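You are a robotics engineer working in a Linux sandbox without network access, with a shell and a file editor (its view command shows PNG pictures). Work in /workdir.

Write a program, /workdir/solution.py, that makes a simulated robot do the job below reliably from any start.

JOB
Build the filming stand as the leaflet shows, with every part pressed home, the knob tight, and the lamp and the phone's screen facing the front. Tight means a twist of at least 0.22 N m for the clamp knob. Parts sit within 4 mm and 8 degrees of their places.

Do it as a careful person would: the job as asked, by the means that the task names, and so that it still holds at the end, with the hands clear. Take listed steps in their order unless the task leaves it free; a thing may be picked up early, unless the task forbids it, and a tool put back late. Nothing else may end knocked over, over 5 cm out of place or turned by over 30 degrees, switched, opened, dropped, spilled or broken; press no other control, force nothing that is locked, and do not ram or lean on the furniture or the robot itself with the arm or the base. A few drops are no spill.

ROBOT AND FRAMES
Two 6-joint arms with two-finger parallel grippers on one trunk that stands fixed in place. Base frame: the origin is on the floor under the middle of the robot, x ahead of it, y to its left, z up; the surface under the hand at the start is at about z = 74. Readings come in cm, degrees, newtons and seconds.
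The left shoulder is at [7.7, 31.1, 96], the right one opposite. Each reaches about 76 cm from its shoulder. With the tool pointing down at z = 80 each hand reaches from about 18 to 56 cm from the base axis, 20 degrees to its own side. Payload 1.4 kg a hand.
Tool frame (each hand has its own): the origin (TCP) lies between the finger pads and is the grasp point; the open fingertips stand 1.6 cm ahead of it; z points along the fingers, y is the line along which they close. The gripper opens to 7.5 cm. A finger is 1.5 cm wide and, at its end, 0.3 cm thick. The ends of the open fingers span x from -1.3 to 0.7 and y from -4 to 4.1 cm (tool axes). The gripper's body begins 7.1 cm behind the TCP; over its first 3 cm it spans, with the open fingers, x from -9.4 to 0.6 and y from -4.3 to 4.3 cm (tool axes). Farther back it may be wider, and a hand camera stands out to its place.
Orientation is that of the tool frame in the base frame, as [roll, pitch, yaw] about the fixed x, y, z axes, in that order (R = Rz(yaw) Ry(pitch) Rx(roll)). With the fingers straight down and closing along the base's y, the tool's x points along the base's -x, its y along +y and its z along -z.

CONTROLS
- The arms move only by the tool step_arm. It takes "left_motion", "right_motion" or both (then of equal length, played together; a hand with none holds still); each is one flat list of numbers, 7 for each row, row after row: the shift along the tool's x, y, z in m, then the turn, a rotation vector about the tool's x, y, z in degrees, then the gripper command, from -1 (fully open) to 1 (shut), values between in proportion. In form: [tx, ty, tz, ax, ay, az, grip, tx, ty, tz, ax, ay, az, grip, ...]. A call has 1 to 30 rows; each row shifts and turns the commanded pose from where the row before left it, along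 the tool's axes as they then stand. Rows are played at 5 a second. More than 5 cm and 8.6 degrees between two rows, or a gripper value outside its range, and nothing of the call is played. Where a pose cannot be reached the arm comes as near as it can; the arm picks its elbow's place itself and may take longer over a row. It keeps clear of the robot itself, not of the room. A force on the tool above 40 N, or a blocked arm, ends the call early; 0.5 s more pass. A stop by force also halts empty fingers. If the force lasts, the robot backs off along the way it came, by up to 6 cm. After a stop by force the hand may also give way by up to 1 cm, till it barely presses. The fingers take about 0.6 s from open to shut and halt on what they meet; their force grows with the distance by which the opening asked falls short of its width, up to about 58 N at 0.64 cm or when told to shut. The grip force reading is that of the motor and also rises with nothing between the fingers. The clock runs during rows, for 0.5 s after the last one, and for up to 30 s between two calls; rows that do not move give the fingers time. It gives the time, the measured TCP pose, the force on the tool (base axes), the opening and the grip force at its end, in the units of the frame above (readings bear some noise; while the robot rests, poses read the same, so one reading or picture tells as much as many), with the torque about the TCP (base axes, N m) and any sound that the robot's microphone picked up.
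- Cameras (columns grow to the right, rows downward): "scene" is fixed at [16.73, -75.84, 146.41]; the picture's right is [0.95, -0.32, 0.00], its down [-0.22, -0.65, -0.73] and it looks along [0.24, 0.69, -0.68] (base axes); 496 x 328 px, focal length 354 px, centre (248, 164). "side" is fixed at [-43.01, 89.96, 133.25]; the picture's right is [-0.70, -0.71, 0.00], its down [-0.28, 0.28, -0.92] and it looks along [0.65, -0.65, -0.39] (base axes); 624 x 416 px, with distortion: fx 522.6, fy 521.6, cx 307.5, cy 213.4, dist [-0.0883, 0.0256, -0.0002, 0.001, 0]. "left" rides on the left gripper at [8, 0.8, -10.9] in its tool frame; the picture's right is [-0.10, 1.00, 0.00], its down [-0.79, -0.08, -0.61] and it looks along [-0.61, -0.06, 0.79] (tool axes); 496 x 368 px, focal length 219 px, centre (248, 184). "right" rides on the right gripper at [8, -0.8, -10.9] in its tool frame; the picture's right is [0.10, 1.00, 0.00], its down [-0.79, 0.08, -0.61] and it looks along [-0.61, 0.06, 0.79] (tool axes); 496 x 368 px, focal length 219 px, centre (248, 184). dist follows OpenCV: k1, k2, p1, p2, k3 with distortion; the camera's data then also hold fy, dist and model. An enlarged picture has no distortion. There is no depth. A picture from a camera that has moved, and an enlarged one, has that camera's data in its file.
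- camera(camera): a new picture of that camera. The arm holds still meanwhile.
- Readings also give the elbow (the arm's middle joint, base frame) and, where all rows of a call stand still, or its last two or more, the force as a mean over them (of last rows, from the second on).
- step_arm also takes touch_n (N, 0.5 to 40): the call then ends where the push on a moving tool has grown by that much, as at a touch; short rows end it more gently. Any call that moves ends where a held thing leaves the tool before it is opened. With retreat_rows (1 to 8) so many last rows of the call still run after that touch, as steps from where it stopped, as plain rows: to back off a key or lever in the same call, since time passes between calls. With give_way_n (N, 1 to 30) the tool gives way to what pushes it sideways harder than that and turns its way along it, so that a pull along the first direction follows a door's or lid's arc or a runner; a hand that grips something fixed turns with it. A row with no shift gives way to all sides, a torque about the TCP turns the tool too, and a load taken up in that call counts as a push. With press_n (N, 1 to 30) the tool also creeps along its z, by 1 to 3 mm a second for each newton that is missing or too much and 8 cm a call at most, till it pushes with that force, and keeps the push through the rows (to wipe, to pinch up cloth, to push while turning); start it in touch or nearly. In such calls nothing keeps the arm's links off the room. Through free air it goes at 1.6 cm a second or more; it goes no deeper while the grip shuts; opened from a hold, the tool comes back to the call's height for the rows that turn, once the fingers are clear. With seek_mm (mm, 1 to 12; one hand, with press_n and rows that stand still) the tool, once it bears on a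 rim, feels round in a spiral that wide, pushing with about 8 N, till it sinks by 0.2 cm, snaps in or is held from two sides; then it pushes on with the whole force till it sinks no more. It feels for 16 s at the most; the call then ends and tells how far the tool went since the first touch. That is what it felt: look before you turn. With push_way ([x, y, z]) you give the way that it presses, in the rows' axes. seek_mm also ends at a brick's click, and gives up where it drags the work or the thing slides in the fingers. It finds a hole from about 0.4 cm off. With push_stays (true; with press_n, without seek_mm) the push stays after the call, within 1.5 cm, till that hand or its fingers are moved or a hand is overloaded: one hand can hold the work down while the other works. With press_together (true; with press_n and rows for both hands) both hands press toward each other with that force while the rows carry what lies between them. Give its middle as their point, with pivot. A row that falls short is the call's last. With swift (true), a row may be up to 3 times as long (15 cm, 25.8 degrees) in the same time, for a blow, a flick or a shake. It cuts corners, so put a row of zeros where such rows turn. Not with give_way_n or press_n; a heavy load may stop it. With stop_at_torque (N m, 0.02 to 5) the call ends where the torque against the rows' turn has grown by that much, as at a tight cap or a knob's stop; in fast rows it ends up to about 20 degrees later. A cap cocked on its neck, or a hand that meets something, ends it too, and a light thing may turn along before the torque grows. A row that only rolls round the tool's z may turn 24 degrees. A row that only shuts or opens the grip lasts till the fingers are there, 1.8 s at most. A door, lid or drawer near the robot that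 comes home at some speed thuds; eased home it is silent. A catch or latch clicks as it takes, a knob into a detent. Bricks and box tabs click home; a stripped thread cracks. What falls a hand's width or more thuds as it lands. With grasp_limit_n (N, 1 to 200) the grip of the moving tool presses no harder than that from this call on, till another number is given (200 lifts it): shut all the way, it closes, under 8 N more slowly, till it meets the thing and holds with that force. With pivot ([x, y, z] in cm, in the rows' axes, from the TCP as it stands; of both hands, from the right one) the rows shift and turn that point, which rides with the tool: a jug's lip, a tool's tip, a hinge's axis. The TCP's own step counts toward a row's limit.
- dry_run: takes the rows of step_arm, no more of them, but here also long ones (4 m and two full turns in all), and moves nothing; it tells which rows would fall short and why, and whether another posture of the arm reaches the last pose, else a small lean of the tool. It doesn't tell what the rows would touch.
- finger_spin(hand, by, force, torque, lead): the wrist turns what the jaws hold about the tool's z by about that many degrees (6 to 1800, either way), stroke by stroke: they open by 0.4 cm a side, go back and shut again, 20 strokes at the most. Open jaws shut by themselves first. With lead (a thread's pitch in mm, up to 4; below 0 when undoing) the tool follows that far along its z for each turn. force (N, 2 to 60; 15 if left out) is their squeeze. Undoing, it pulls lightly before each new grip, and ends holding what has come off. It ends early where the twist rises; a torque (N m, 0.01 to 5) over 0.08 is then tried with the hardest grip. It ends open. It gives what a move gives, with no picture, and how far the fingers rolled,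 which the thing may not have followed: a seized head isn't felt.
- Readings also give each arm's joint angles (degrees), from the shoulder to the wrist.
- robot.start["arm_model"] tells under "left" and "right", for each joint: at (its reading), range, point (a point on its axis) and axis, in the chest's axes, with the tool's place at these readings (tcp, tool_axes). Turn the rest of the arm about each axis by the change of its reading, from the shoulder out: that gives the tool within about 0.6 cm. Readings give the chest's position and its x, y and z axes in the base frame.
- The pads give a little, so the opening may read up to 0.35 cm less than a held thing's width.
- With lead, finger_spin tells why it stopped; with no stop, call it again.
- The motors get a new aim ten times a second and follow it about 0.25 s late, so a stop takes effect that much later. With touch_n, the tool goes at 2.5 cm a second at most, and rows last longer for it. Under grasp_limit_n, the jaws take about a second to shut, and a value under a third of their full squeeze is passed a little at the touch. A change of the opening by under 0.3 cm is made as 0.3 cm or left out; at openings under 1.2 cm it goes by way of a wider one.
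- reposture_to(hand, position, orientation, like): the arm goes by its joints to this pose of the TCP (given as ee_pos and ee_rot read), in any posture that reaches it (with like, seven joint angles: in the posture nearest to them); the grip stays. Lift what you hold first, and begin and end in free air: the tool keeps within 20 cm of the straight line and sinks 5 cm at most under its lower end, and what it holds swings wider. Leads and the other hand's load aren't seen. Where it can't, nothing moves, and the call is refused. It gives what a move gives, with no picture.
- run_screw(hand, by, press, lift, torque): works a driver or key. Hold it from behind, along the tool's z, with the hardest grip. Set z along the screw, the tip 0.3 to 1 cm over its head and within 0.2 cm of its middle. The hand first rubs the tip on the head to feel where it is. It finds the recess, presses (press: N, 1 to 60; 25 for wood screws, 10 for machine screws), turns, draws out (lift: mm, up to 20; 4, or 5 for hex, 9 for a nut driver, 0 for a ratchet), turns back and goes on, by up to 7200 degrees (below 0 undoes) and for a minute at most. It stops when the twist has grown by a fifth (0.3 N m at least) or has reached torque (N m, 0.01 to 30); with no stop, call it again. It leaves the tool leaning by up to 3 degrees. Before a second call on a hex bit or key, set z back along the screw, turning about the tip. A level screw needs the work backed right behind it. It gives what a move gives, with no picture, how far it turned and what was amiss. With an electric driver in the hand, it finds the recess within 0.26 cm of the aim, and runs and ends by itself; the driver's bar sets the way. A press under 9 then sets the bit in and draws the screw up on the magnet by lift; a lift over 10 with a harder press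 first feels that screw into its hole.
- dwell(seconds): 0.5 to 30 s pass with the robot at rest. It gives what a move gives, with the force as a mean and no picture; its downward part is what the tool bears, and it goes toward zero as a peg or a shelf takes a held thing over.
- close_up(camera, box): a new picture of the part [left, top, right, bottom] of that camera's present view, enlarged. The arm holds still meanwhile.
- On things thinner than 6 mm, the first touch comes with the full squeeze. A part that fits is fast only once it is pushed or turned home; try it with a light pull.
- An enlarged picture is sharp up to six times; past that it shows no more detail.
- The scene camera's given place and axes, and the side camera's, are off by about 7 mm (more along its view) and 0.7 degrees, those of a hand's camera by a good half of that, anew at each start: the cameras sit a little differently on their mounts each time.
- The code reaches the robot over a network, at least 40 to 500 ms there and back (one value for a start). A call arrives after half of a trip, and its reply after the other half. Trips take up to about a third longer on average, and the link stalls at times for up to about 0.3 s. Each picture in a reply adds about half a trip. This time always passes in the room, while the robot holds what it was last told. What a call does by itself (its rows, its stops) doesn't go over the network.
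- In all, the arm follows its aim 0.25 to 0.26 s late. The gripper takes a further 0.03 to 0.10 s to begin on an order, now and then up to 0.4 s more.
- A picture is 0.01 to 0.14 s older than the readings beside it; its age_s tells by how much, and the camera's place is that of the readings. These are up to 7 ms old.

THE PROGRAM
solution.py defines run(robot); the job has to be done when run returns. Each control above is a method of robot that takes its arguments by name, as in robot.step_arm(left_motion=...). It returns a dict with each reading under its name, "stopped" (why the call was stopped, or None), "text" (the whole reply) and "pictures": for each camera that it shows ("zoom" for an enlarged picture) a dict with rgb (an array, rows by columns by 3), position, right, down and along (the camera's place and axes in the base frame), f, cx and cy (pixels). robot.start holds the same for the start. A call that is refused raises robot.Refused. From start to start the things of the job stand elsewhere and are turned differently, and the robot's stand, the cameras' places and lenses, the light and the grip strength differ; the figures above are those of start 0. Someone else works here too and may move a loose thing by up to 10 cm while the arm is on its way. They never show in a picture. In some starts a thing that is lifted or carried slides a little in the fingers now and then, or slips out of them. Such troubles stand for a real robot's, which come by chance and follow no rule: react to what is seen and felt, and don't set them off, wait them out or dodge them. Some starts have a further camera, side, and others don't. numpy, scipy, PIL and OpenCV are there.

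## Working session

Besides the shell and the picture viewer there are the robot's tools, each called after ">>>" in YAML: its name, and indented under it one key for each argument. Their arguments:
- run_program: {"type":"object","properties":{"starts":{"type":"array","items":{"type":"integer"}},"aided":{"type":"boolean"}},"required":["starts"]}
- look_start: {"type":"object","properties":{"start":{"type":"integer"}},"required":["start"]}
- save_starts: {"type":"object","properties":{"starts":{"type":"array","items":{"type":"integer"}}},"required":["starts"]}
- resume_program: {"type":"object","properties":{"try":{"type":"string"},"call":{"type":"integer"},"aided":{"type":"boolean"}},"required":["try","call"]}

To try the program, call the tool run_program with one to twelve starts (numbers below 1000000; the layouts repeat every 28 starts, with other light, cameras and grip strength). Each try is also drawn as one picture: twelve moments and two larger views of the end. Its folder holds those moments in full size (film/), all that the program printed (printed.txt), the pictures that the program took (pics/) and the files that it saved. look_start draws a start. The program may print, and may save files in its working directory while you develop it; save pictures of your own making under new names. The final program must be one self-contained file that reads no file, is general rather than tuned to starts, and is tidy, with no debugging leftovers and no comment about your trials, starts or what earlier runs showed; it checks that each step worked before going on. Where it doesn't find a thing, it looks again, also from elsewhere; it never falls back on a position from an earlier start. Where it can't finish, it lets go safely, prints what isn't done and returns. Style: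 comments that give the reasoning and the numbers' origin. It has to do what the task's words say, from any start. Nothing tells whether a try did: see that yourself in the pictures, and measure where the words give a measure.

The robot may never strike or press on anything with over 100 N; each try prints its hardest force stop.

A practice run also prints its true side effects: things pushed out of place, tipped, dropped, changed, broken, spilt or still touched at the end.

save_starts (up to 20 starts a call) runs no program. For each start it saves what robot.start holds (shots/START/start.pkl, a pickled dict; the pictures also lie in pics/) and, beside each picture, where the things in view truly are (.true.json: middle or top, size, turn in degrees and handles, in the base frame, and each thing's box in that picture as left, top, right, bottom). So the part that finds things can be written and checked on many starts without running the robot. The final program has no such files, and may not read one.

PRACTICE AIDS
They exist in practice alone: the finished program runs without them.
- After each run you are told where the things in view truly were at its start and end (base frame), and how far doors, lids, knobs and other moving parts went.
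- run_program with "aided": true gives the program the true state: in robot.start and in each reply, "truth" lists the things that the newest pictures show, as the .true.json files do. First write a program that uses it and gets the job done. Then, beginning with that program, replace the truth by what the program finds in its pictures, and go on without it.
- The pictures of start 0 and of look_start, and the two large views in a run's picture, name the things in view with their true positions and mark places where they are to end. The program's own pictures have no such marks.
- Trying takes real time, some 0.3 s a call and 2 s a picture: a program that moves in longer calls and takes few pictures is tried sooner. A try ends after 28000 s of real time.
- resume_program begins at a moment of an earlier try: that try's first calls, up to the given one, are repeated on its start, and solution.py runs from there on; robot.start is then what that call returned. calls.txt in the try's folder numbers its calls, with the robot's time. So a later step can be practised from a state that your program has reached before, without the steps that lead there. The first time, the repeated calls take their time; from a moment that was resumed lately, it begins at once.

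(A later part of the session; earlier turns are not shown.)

```bash
cd /workdir && wc -l src/*.py dev/*.py && ls
```

```text
   261 src/a_geom.py
   196 src/b_vision.py
    88 src/c_kinematics.py
   164 src/d_parts.py
   111 src/e_belief.py
   181 src/f_arm.py
   245 src/g_bench.py
   255 src/h_plan.py
   360 src/i_search.py
     6 src/j_scout.py
   269 src/k_job.py
    46 dev/aid.py
    15 dev/crop.py
    30 dev/cstat.py
    18 dev/dbg.py
    46 dev/dimfit.py
    71 dev/exp.py
    33 dev/fd2.py
    31 dev/fitdims.py
    31 dev/gt.py
    73 dev/harness.py
    86 dev/k0.py
    10 dev/load.py
    12 dev/mont.py
    29 dev/offline.py
    30 dev/parts0.py
    12 dev/s1.py
    27 dev/s2.py
    34 dev/simjob.py
    23 dev/sites.py
    24 dev/sites2.py
    17 dev/sites3.py
     8 dev/t5.py
    13 dev/t6.py
    20 dev/t7.py
    14 dev/tl.py
    20 dev/trunk.py
     5 dev/tv.py
  2914 total
dev
l2
lg
pics
py
runs
s2
shots
sj
solution.py
src
start0
v
```

```bash
cd /workdir && cat src/a_geom.py src/c_kinematics.py src/d_parts.py
```

```text
import functools
import itertools
import math

import cv2
import numpy as np
from scipy.spatial import ConvexHull, cKDTree

cv2.setNumThreads(1)

# --------------------------------------------------------------------------------------
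# Rigid motions. Lengths are in cm, angles in degrees unless a name says otherwise.
# --------------------------------------------------------------------------------------
X, Y, Z = np.eye(3)


def unit(v):
    return v / np.maximum(np.linalg.norm(v, axis=-1, keepdims=True), 1e-12)


def norm(v):
    return float(np.linalg.norm(v))


def rot(vector):
    """Rotation matrix of a rotation vector in radians."""
    return cv2.Rodrigues(np.asarray(vector, float))[0]


def rotations(vectors):
    """Rotation matrices of many rotation vectors (radians)."""
    K = cross(np.eye(3), unit(vectors)[:, None])
    angle = np.linalg.norm(vectors, axis=1)[:, None, None]
    return np.eye(3) + np.sin(angle) * K + (1 - np.cos(angle)) * K @ K


def rotvec(R):
    """Rotation vector (radians) of a matrix; exact for small angles too."""
    skew = np.array([R[2, 1] - R[1, 2], R[0, 2] - R[2, 0], R[1, 0] - R[0, 1]]) / 2
    if norm(skew) < 1e-3 and np.trace(R) > 0:
        return skew
    return cv2.Rodrigues(np.ascontiguousarray(R, float))[0].ravel()


def pose(R=np.eye(3), p=(0, 0, 0)):
    T = np.eye(4)
    T[:3, :3], T[:3, 3] = R, p
    return T


def shift(x=0.0, y=0.0, z=0.0):
    return pose(p=(x, y, z))


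def turn(axis, degrees):
    return pose(rot(np.asarray(axis, float) * math.radians(degrees)))


def inv(T):
    return np.linalg.inv(T)


def apply(T, points):
    """Points moved by one pose, or by each of many."""
    return np.asarray(points) @ np.swapaxes(T[..., :3, :3], -1, -2) + (T[:3, 3] if T.ndim == 2 else T[..., None, :3, 3])


def nudge(T, twist):
    """T shifted by twist[:3] and turned about its own origin by twist[3:] (outer axes, radians)."""
    return pose(rot(twist[3:]) @ T[:3, :3], T[:3, 3] + twist[:3])


def between(A, B):
    """The twist for which nudge(A, twist) is B."""
    return np.r_[B[:3, 3] - A[:3, 3], rotvec(B[:3, :3] @ A[:3, :3].T)]


def apart(A, B):
    """Distance and angle between two poses."""
    twist = between(A, B)
    return norm(twist[:3]), math.degrees(norm(twist[3:]))


def slide(A, B, count):
    """Poses from A to B on a straight line, both ends included."""
    twist = between(A, B)
    return np.array([nudge(A, twist * k / count) for k in range(count + 1)])


def about(point, motion):
    """A motion given round the origin, carried out round another point."""
    return shift(*point) @ motion @ shift(*-np.asarray(point, float))


def swing(a, b):
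    """The shortest turn that takes direction a to direction b."""
    axis = cross(a, b)
    axis = axis if norm(axis) > 1e-6 else cross(a, X if abs(a[0]) < 0.9 else Y)
    return pose(rot(unit(axis) * math.atan2(norm(cross(a, b)), a @ b)))


def lever(arm):
    """Turns a twist about one point into the same twist about a point that much further on."""
    L = np.eye(6)
    L[:3, 3:] = cross(np.eye(3), np.asarray(arm, float)).T
    return L


def heading(v):
    return math.degrees(math.atan2(v[1], v[0]))


def cross(a, b):
    return a[..., [1, 2, 0]] * b[..., [2, 0, 1]] - a[..., [2, 0, 1]] * b[..., [1, 2, 0]]


def spread(*sigmas):
    """Covariance of a twist from three sigmas in cm and three in degrees."""
    return np.diag(np.r_[sigmas[:3], np.radians(sigmas[3:])] ** 2)


# --------------------------------------------------------------------------------------
# Shapes: unions of convex solids, with points along their edges to match in pictures.
# --------------------------------------------------------------------------------------
class Solid:
    """The convex hull of some corners, with a colour and the radius of its rounded edges."""

    def __init__(self, corners, colour, radius=0.0):
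        self.corners, self.colour, self.radius = np.asarray(corners, float), colour, radius
        hull = ConvexHull(self.corners)
        self.planes = hull.equations[np.unique(hull.equations.round(4) + 0.0, axis=0, return_index=True)[1]]
        self.edges, self.triangles = [], list(zip(self.corners[hull.simplices], hull.equations[:, :3]))
        for i, (facet, others) in enumerate(zip(hull.simplices, hull.neighbors)):
            for k, j in enumerate(others):
                n1, n2 = hull.equations[i, :3], hull.equations[j, :3]
                if i < j and n1 @ n2 < 0.9995:
                    self.edges.append((*self.corners[np.delete(facet, k)], n1, n2))


def box(wide, deep, z0, z1, colour, at=(0, 0), radius=0.0):
    return [Solid([(at[0] + i * wide / 2, at[1] + j * deep / 2, z)
                   for i in (-1, 1) for j in (-1, 1) for z in (z0, z1)], colour, radius)]


def walls(outer, inner, z0, z1, colour, at=(0, 0)):
    """Four mitred walls round a rectangular hole."""
    ring = [(-1, -1), (1, -1), (1, 1), (-1, 1), (-1, -1)]
    return [Solid([(at[0] + i * w / 2, at[1] + j * d / 2, z) for i, j in pair for w, d in (outer, inner)
                   for z in (z0, z1)], colour) for pair in zip(ring, ring[1:])]


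def lathe(profile, colour, at=(0, 0), sides=24):
    """A convex body of revolution from (radius, height) pairs."""
    angles = (np.arange(sides) + 0.5) * 2 * math.pi / sides
    return [Solid([(at[0] + r * math.cos(a), at[1] + r * math.sin(a), z) for r, z in profile for a in angles], colour)]


def moved(solids, T):
    return [Solid(apply(T, s.corners), s.colour, s.radius) for s in solids]


def surface(solids, spacing):
    """Points on the outside of some solids, their normals and their colours; corners and edges come first."""
    rows = []
    for index, solid in enumerate(solids):
        for corners, normal in solid.triangles:
            n = math.ceil(1.5 * np.linalg.norm(corners - corners[[1, 2, 0]], axis=1).max() / spacing)
            weights = np.array([(i, j, n - i - j) for i in range(n + 1) for j in range(n + 1 - i)]) / n
            points = weights @ corners
            faces = (np.abs(points @ solid.planes[:, :3].T + solid.planes[:, 3]) < 1e-3).sum(1)
            rows.append(np.c_[points, np.tile(np.r_[normal, index], (len(points), 1)), np.minimum(faces, 3)])
    rows = np.vstack(rows)
    rows = rows[np.argsort(-rows[:, 7], kind="stable")]
    for solid in solids:
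        rows = rows[((rows[:, :3] + 0.01 * rows[:, 3:6]) @ solid.planes[:, :3].T + solid.planes[:, 3]).max(1) > 1e-3]
    tree, covered, keep = cKDTree(rows[:, :3]), np.zeros(len(rows), bool), []
    for i in range(len(rows)):
        if not covered[i]:
            keep.append(i)
            covered[tree.query_ball_point(rows[i, :3], 0.75 * spacing)] = True
    return rows[keep, :3], rows[keep, 3:6], np.array([solids[int(i)].colour for i in rows[keep, 6]])


class Shape:
    def __init__(self, solids, step=0.12):
        """step: the spacing of the edge points, or None for a shape that only hides or blocks."""
        self.solids, self.step = solids, step
        self.planes = np.vstack([s.planes for s in solids])
        self.first = np.cumsum([0] + [len(s.planes) for s in solids[:-1]])
        self.corners = np.vstack([s.corners for s in solids])
        self.low, self.high = self.corners.min(0), self.corners.max(0)
        self.middle = (self.low + self.high) / 2
        self.reach = float(np.linalg.norm(self.corners - self.middle, axis=1).max())
        if step:
            self._sample_edges()

    def depths(self, points):
        """Signed distance (a lower bound outside) of each point to each solid."""
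        return np.maximum.reduceat(points @ self.planes[:, :3].T + self.planes[:, 3], self.first, axis=-1)

    def distance(self, points):
        return self.depths(points).min(-1)

    def _sample_edges(self):
        rows = []
        for index, solid in enumerate(self.solids):
            for a, b, n1, n2 in solid.edges:
                length = norm(b - a)
                margin = min(solid.radius + 0.3 * self.step, length / 2)
                count = max(1, round((length - 2 * margin) / self.step))
                for t in margin + (np.arange(count) + 0.5) / count * (length - 2 * margin):
                    rows.append(np.r_[a + (b - a) * t / length, (b - a) / length, n1, n2, solid.radius, index])
        rows = np.array(rows)
        # An edge of one solid is an edge of the whole only where the material round it
        # is neither all solid nor a flat face of one colour.
        point, along, n1 = rows[:, :3], rows[:, 3:6], rows[:, 6:9]
        angles = (np.arange(16) + 0.37) * math.pi / 8
        ring = point[:, None] + 0.012 * (np.cos(angles)[:, None] * n1[:, None]
                                         + np.sin(angles)[:, None] * cross(along, n1)[:, None])
        inside = self.depths(ring) < 0
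        filled = inside.any(2).sum(1)
        own = inside[np.arange(len(rows)), :, rows[:, 13].astype(int)].sum(1)
        colours = np.array([s.colour for s in self.solids])
        mixed = (inside.any(1) & (colours[None] != colours[rows[:, 13].astype(int), None])).any(1)
        rows = rows[(filled < 16) & ((filled != 8) | (own == filled) | mixed)]
        joined = (self.depths(rows[:, :3]) < 0.005).sum(1) > 1
        # Where solids meet, the edge is sharp and its own two faces say nothing of what is seen.
        rows[joined, 12] = 0
        self.point, self.along, self.n1, self.n2 = rows[:, :3], rows[:, 3:6], rows[:, 6:9], rows[:, 9:12]
        self.radius, self.joined = rows[:, 12], joined
        self.colour = colours[rows[:, 13].astype(int)]
        self.crease = (self.n1 * self.n2).sum(1) < 0.87

    def hides(self, points, eye, slack=0.03):
        """Which points have this shape between them and the eye (all in the shape's frame)."""
        ray = eye - points
        length = np.linalg.norm(ray, axis=1, keepdims=True)
        height = points @ self.planes[:, :3].T + self.planes[:, 3]
        slope = (ray / length) @ self.planes[:, :3].T
        slope[np.abs(slope) < 1e-9] = 1e-9
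        t = -height / slope
        enter = np.maximum.reduceat(np.where(slope < 0, t, -1e9), self.first, axis=1)
        leave = np.minimum.reduceat(np.where(slope > 0, t, 1e9), self.first, axis=1)
        return (np.minimum(leave, length) - np.maximum(enter, 0) > slack).any(1)

    def outline(self, eye, stride=1):
        """Edge points seen from the eye: places, directions, outward normals of the silhouette, indices."""
        i = np.arange(0, len(self.point), stride)
        sight = eye - self.point[i]
        front1, front2 = (sight * self.n1[i]).sum(1) > 0, (sight * self.n2[i]).sum(1) > 0
        rim = front1 != front2
        keep = rim | (front1 & self.crease[i] & (self.radius[i] < 0.15))
        i, sight, rim = i[keep], sight[keep], rim[keep]
        keep = ~self.hides(self.point[i], eye)
        i, sight, rim = i[keep], sight[keep], rim[keep]
        mean = self.n1[i] + self.n2[i]
        out = unit(cross(self.along[i], sight))
        out *= np.where((out * mean).sum(1) < 0, -1, 1)[:, None]
        # A rounded edge shows as the silhouette of a cylinder that lies inside the sharp corner.
        points = self.point[i] + self.radius[i, None] * (np.where(rim[:, None], out, unit(mean)) - mean)
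        return points, self.along[i], out * (rim & ~self.joined[i])[:, None], i
from b_vision import *

# --------------------------------------------------------------------------------------
# The arms' geometry, from robot.start["arm_model"]. Both arms are alike once joints 1, 5
# and 6 of the left one are counted the other way round, and joint 5 from its middle.
# --------------------------------------------------------------------------------------
SIDES = {"left": 1, "right": -1}
FOOT, SHOULDER, UPPER_ARM, FOREARM, WRIST, TOOL = (6, 30, 96), 2.0, 26.4, (-6.0, 24.5), 7.4, (4.4, 16.62)
LINKS = [shift(SHOULDER), shift(z=UPPER_ARM), shift(FOREARM[0], 0, FOREARM[1]), shift(z=WRIST), np.eye(4),
         shift(TOOL[0], 0, TOOL[1])]
AXES = (2, 1, 1, 1, 0, 2)
# Joint 1 and joint 3 are held to less than their range: clear of the trunk and of the stretched elbow.
LOW, HIGH = np.array([-110, -60, 28, -88, -88, -118.0]), np.array([110, 110, 170, 88, 88, 118.0])


def foot(side):
    return np.array(FOOT, float) * (1, SIDES[side], 1)


def chain(q, side):
    """Frames of the six links and of the tool, for one row of joint angles or many."""
    q = np.radians(q)
    T, frames = pose(p=foot(side)), []
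    for j, (axis, link) in enumerate(zip(AXES, LINKS)):
        a, b = (axis + 1) % 3, (axis + 2) % 3
        joint = np.tile(np.eye(4), q.shape[:-1] + (1, 1))
        joint[..., a, a] = joint[..., b, b] = np.cos(q[..., j])
        joint[..., b, a] = np.sin(q[..., j])
        joint[..., a, b] = -joint[..., b, a]
        frames.append(T @ joint)
        T = frames[-1] @ link
    return np.stack(frames + [T], -3)


def forward(q, side):
    return chain(q, side)[..., 6, :, :]


def inverse(T, side):
    """Joint angles for one tool pose or many (elbow up); a pose too far off gives a straight elbow."""
    wrist = T[..., :3, 3] - T[..., :3, 0] * TOOL[0] - T[..., :3, 2] * TOOL[1] - foot(side)
    q1 = np.arctan2(wrist[..., 1], wrist[..., 0])
    c, s = np.cos(q1)[..., None], np.sin(q1)[..., None]
    radial, sideways = c * T[..., 0, :3] + s * T[..., 1, :3], c * T[..., 1, :3] - s * T[..., 0, :3]
    pitch = np.arctan2(radial[..., 2], T[..., 2, 2]) % (2 * math.pi)
    r = np.hypot(wrist[..., 0], wrist[..., 1]) - SHOULDER - WRIST * np.sin(pitch)
    z = wrist[..., 2] - WRIST * np.cos(pitch)
    fore = math.hypot(*FOREARM)
    bend = np.arccos(np.clip((r * r + z * z - UPPER_ARM ** 2 - fore ** 2) / (2 * UPPER_ARM * fore), -1, 1))
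    q2 = np.arctan2(r, z) - np.arctan2(fore * np.sin(bend), UPPER_ARM + fore * np.cos(bend))
    q3 = bend - math.atan2(*FOREARM)
    q5, q6 = -np.arcsin(np.clip(sideways[..., 2], -1, 1)), np.arctan2(sideways[..., 0], sideways[..., 1])
    return np.degrees(np.stack([q1, q2, q3, pitch - q2 - q3, q5, q6], -1))


def leeway(q):
    """Degrees left to the nearest joint limit; below zero, the pose is out of reach."""
    return np.minimum(q - LOW, HIGH - q).min(-1)


def joint_axes(frames):
    return np.stack([frames[..., j, :3, axis] for j, axis in enumerate(AXES)], -2)


def joint_twists(frames, point):
    """Columns: the twist about the point that one degree of each joint gives."""
    axes = joint_axes(frames)
    return np.c_[cross(axes, point - frames[:6, :3, 3]), axes].T * math.pi / 180


def torques(frames, point, force):
    """N m on each joint from a force (N) at a point."""
    return (joint_axes(frames) * cross(point[..., None, :] - frames[..., :6, :3, 3], np.asarray(force, float))).sum(-1) / 100


def gravity_torques(frames, load=0.0):
    """N m on each joint, from rough link masses (link, centre, kg) and a load at the TCP."""
    masses = [(1, (0, 0, 13), 1.3), (2, (-5, 0, 12), 1.0), (3, (0, 0, 6), 0.5), (6, (-3, 0, -12), 0.9), (6, (0, 0, 0), load)]
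    return sum(torques(frames, frames[..., link, :3, :] @ np.r_[centre, 1], -9.81 * mass * Z) * (np.arange(6) <= link)
               for link, centre, mass in masses)


def euler_pose(position, angles):
    return shift(*position) @ turn(Z, angles[2]) @ turn(Y, angles[1]) @ turn(X, angles[0])


def euler_angles(T):
    return np.degrees([math.atan2(T[2, 1], T[2, 2]), -math.asin(T[2, 0]), math.atan2(T[1, 0], T[0, 0])])
from c_kinematics import *

# --------------------------------------------------------------------------------------
# The kit. Sizes are measured from enlarged pictures, to about 0.2 mm. Each thing's frame has
# its origin in the middle of its underside, z up as it sits in the stand, the front at -y.
# --------------------------------------------------------------------------------------
TABLE, BOARD = 74.0, 74.6  # heights of the table top and of the work board on it
PAD = 0.7                  # the middle of a grip lies this far ahead of the TCP, 0.8 cm from the fingertips


class Kind:
    """A sort of thing: its look, a plainer body for clearance, and how it can rest and be held.

    turns: its symmetry about z. rests: the directions of its own that can point down, of which
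    the first few (steady) are safe to put it down on. grips: (middle, closing axis, width, cost).
    """

    def __init__(self, name, solids, body=None, turns=1, rests=(-Z,), steady=1, grips=(), mass=0.03, squeeze=200):
        self.name, self.turns, self.grips, self.mass, self.squeeze = name, turns, grips, mass, squeeze
        size = np.ptp(np.vstack([s.corners for s in solids]), axis=0).max()
        self.shape, self.body = Shape(solids, 0.12 if size < 30 else 0.5), Shape(body or solids, None)
        self.symmetries = np.array([turn(Z, 360 * k / turns) for k in range(turns)])
        self.rests = [swing(unit(np.array(down, float)), -Z) for down in rests]
        self.rests = [shift(*-apply(R, self.shape.middle)[:2], -apply(R, self.shape.corners)[:, 2].min()) @ R
                      for R in self.rests]
        self.steady = self.rests[:steady]

    def probes(self):
        return surface(self.body.solids, max(0.6, self.body.reach / 9))[0]


def both_ways(middle, width, cost=0.0):
    return [(middle, X, width, cost), (middle, Y, width, cost)]


def all_round(height, width):
    return [((0, 0, height), turn(Z, angle)[:3, 0], width, 0.0) for angle in range(0, 180, 15)]


def stand_arm(name, length, colour):
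    bar = box(length - 2.89, 1.76, 0, 1.57, colour, ((length + 0.51) / 2, 0))
    return Kind(name, walls((3.39, 3.39), (2.11, 2.11), 0, 2, colour) + bar
                + walls((2.38, 2.38), (1.29, 1.29), 0, 1.99, colour, (length, 0)),
                box(3.4, 3.4, 0, 2, colour) + bar + box(2.4, 2.4, 0, 2, colour, (length, 0)),
                rests=[-Z, Z, (0.5 / length, 1, 0), (0.5 / length, -1, 0)], steady=4,
                grips=[((0, 0, 1.25), Y, 3.4, 0), ((3.9, 0, 1.15), Y, 1.76, 1.5), ((3.9, 0, 0.8), Z, 1.57, 3)])


def holed(wide, deep, holes):
    """A wooden block with the mouths of its holes (x, y, width, depth) drawn on top."""
    return box(wide, deep, 0, 2.2, "wood") + [box(w, d, 2.2, 2.21, "hole", (x, y))[0] for x, y, w, d in holes]


PEG = box(1.19, 1.19, 0, 1.4, "black", radius=0.05)
SOCKET, FRAME = (0, 2.5), (6.8, -3.4)

BASE = Kind("base", box(20, 14, 0, 1.2, "dark", radius=0.2) + walls((3.78, 3.78), (2.1, 2.1), 1.2, 3.4, "dark", SOCKET)
            + walls((3.8, 5.6), (3.2, 5.0), 1.2, 1.79, "dark", FRAME) + box(6.05, 1.82, 1.2, 1.22, "white", (-5.49, -5.4)),
            box(20, 14, 0, 1.2, "dark") + box(3.8, 3.8, 1.2, 3.4, "dark", SOCKET) + box(3.8, 5.6, 1.2, 1.8, "dark", FRAME),
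            grips=both_ways((*SOCKET, 2.4), 3.8), mass=1.2)
REMOTE = Kind("shutter remote", box(3.0, 4.8, 0, 1.56, "white", radius=0.28) + lathe([(0.91, 1.56), (0.91, 1.6)], "red"),
              box(3.0, 4.8, 0, 1.6, "white"), turns=2, rests=[-Z, X, Z], steady=2,
              grips=[((0, 0, 1.55), X, 3.0, 0), ((0, 0, 1.55), Y, 4.8, 0.5), ((0, 0, 1.1), X, 3.0, 0.5)])
COLUMN = Kind("column", box(1.95, 1.95, 0, 2.2, "metal") + box(3.17, 3.17, 2.2, 2.56, "metal")
              + box(1.95, 1.95, 2.56, 13.78, "metal") + lathe([(0.4, 13.78), (0.4, 15.6)], "metal", sides=12),
              box(1.96, 1.96, 0, 15.6, "metal") + box(3.2, 3.2, 2.2, 2.6, "metal"),
              turns=4, rests=[(1, 0, 0.054), -Z], mass=0.15,
              grips=[g for z, cost in ((6, 0.3), (8, 0), (10, 0.2), (12.4, 0.6)) for g in both_ways((0, 0, z), 2.0, cost)])
SLEEVE = Kind("sleeve", walls((3.17, 3.17), (2.11, 2.11), 0, 1.8, "black"), box(3.2, 3.2, 0, 1.8, "black"),
              turns=4, rests=[-Z, X], grips=both_ways((0, 0, 1.2), 3.2))
SHORT_ARM, LONG_ARM = stand_arm("short arm", 7.5, "red"), stand_arm("long arm", 11.5, "blue")
MEDIUM_ARM = stand_arm("medium arm", 8.0, "yellow")
KNOB = Kind("clamp knob", lathe([(1.76, 0), (1.82, 0.3), (1.82, 1.6), (1.7, 1.96)], "black")
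            + lathe([(0.45, -0.01), (0.45, 0)], "hole", sides=12),
            lathe([(1.87, 0), (1.87, 2.0)], "black", sides=12), turns=24, rests=[-Z, X, Z], steady=2, grips=all_round(1.2, 3.6))
CRADLE = Kind("cradle", PEG + box(15.6, 1.78, 1.4, 1.73, "light") + walls((15.6, 1.78), (15.0, 1.01), 1.73, 3.39, "light"),
              PEG + box(15.6, 1.8, 1.4, 3.4, "light"), turns=2, rests=[Y, Z], mass=0.05,
              grips=[((x, 0, 2.6), Y, 1.8, abs(x) / 4) for x in (0, -2.5, 2.5)]
              + [((x, 0.0, 2.4), Z, 2.0, abs(x) / 4) for x in (-2.6, 2.6, -3.6, 3.6)])
LAMP = Kind("lamp", PEG + box(2.18, 2.18, 1.4, 2.0, "black", radius=0.08) + box(6.4, 1.94, 2.0, 6.6, "black", radius=0.3)
            + box(5.8, 0.04, 2.28, 6.29, "led", (0, -0.99)),
            PEG + box(2.2, 2.2, 1.4, 2.0, "black") + box(6.4, 2.0, 2.0, 6.6, "black"),
            rests=[(0, 1, 0.02), (0, -1, 0.02), X, -X, Z], steady=2, mass=0.08,
            grips=[((0, 0, 4.6), Y, 2.0, 0), ((0, 0, 5.5), Y, 2.0, 0.2), ((0, 0, 4.3), X, 6.4, 0.6), ((0, 0, 5.2), X, 6.4, 0.7)])
MICROPHONE = Kind("microphone", PEG + box(2.2, 2.2, 1.4, 2.59, "black", radius=0.08)
                  + lathe([(0.8, 2.59), (0.8, 5.95), (0.65, 6.1)], "metal"),
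                  PEG + box(2.2, 2.2, 1.4, 2.6, "black") + lathe([(0.85, 2.6), (0.85, 6.1)], "metal", sides=8),
                  turns=4, rests=[(1, 0, 0.088)], grips=both_ways((0, 0, 2.3), 2.2) + both_ways((0, 0, 4.3), 1.6, 0.5))
PHONE = Kind("phone", box(14.8, 0.88, 0, 7.1, "purple", radius=0.35) + box(14.1, 0.02, 0.35, 6.75, "black", (0, -0.45)),
             box(14.8, 0.9, 0, 7.1, "purple"), rests=[Y, -Y], steady=0, mass=0.19,
             grips=[((0, 0, 5.2), Y, 0.9, 0), ((0, 0, 4.0), Y, 0.9, 0.2), ((0, 0, 3.55), Z, 7.1, 4)])
WINDSCREEN = Kind("windscreen", lathe([(1.48, 0), (1.645, 0.6), (1.645, 2.8), (1.31, 3.59), (0.59, 4.0)], "orange"),
                  lathe([(1.62, 0), (1.62, 3.2), (1.0, 4.0)], "orange", sides=12), turns=24, rests=[-Z, X],
                  grips=all_round(2.0, 3.1), mass=0.005, squeeze=12)
PHONE_BLOCK = Kind("phone block", holed(7, 18, [(-2, 0, 1.06, 15.2), (1.8, 0, 1.36, 1.36)]), box(7, 18, 0, 2.2, "wood"))
# The phone hides much of its block, so at first the two are sought as one.
PHONE_IN_BLOCK = Kind("phone in its block", PHONE_BLOCK.shape.solids + box(0.88, 14.8, 2.2, 7.55, "phone", (-2, 0), 0.35))
PARTS_BLOCK = Kind("parts block", holed(11, 19, [(-3, 7, 2.16, 2.16), (3, 0, 1.36, 1.36), (-3, -6, 1.36, 1.36)]),
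                   box(11, 19, 0, 2.2, "wood"))
LEAFLET = Kind("leaflet", box(42, 0.1, 0, 29.7, "white"), box(44, 2, -1, 30.7, "white"), rests=[(0, 0.5, -0.866)])
WORK_BOARD = Kind("work board", box(84, 35, 0, 0.6, "mat"), turns=2)


# --------------------------------------------------------------------------------------
# The hand, in the tool frame, from the description and from pictures of it.
# --------------------------------------------------------------------------------------
def finger(side, opening, tip=1.33, grow=0.0):
    """Two wedges; the tips close a little ahead of the roots."""
    rings = [[(x, side * y, z) for x, y in ((front + grow, inner), (back - grow, inner),
                                             (front + grow, opening / 2 + thick + grow),
                                             (back - grow, opening / 2 + 0.8 * thick + grow))]
             for z, front, back, thick in ((tip, 0.62, -0.5, 0.29), (-1.2, 0.6, -2.9, 0.76), (-5.6, 0.8, -6.6, 2.39))
             for inner in [opening / 2 - 0.035 + 0.05 * (1.33 - z) - grow / 2]]
    return [Solid(rings[0] + rings[1], "black"), Solid(rings[1] + rings[2], "black")]


PALM = (box(10.2, 8.8, -9.5, -7.1, "black", (-4.4, 0)) + lathe([(3.2, -19), (3.2, -9.5)], "black", (-4.4, 0), 8)
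        + box(9.6, 2.4, -13.0, -11.6, "black", (3.3, 0)) + box(3.6, 4.6, -14.2, -10.4, "black", (9.3, 0)))


@functools.lru_cache(None)
def hand_outline(opening, camera):
    """What the hand hides; its own camera is left out when that camera is the one that looks."""
    roots = box(9.3, opening + 4.9, -7.1, -5.6, "black", (-3.85, 0))
    return Shape(finger(1, opening, 1.42, 0.09) + finger(-1, opening, 1.42, 0.09) + roots + PALM[:4 if camera else 2], None)


def hand_probes():
    """Small balls (x, y, z, radius, side) that cover the shut hand; side says which way a ball goes on opening."""
    tip, wedge = finger(1, 0, 1.5, 0.04)
    root = box(9.3, 2.2, -7.1, -5.6, "black", (-3.85, 1.3))
    rows = [np.c_[points * (1, side, 1), np.full(len(points), radius), np.full(len(points), side)]
            for solids, spacing, radius in (([tip], 0.7, 0.0), ([wedge] + root, 1.6, 0.3))
            for points in [surface(solids, spacing)[0]] for side in (1, -1)]
    palm = surface([Solid(s.corners - 0.3 * np.sign(s.corners - s.corners.mean(0)), "black") for s in PALM], 1.6)[0]
    return np.vstack(rows + [np.c_[palm, np.full(len(palm), 0.6), np.zeros(len(palm))]])


HAND = hand_probes()


def hand_points(opening):
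    """The middles of these balls at one opening, or at each of many."""
    return HAND[:, :3] + np.multiply.outer(np.asarray(opening) / 2, np.outer(HAND[:, 4], Y))


# Larger balls (link, centre, radius) for the whole arm; link 6 is the tool.
ARM_BALLS = ([(1, (0, 0, z), 5.0) for z in (2, 9, 16, 24)] + [(2, (-5.5, 0, z), 4.8) for z in (3, 10, 17, 24)]
             + [(3, (0, 0, 6), 4.8), (3, (-4, 0, 7), 4.0)]
             + [(6, centre, radius) for centre, radius in (((-4.4, 0, -15), 4.0), ((-6, 0, -7), 6.0), ((-2, 0, -7), 6.0),
                                                           ((-1, 0, -1.5), 4.2), ((3, 0, -12.3), 2.0), ((9.3, 0, -12.3), 2.8))])
BALL_RADII = np.array([radius for _, _, radius in ARM_BALLS])
LINK_BALLS = sum(link < 6 for link, _, _ in ARM_BALLS)


def arm_balls(frames):
    return np.stack([frames[..., link, :3, :3] @ np.array(centre, float) + frames[..., link, :3, 3]
                     for link, centre, _ in ARM_BALLS], -2)


# The beam, the shoulders and the pole, with the margin that the robot keeps from them (found with dry_run).
TRUNK = Shape(box(32.8, 87, 79.3, 85.9, "black") + box(12, 12, 85, 170, "black")
              + [lathe([(6.2, 85), (6.2, 100)], "black", foot(side)[:2], 12)[0] for side in SIDES], None)
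```

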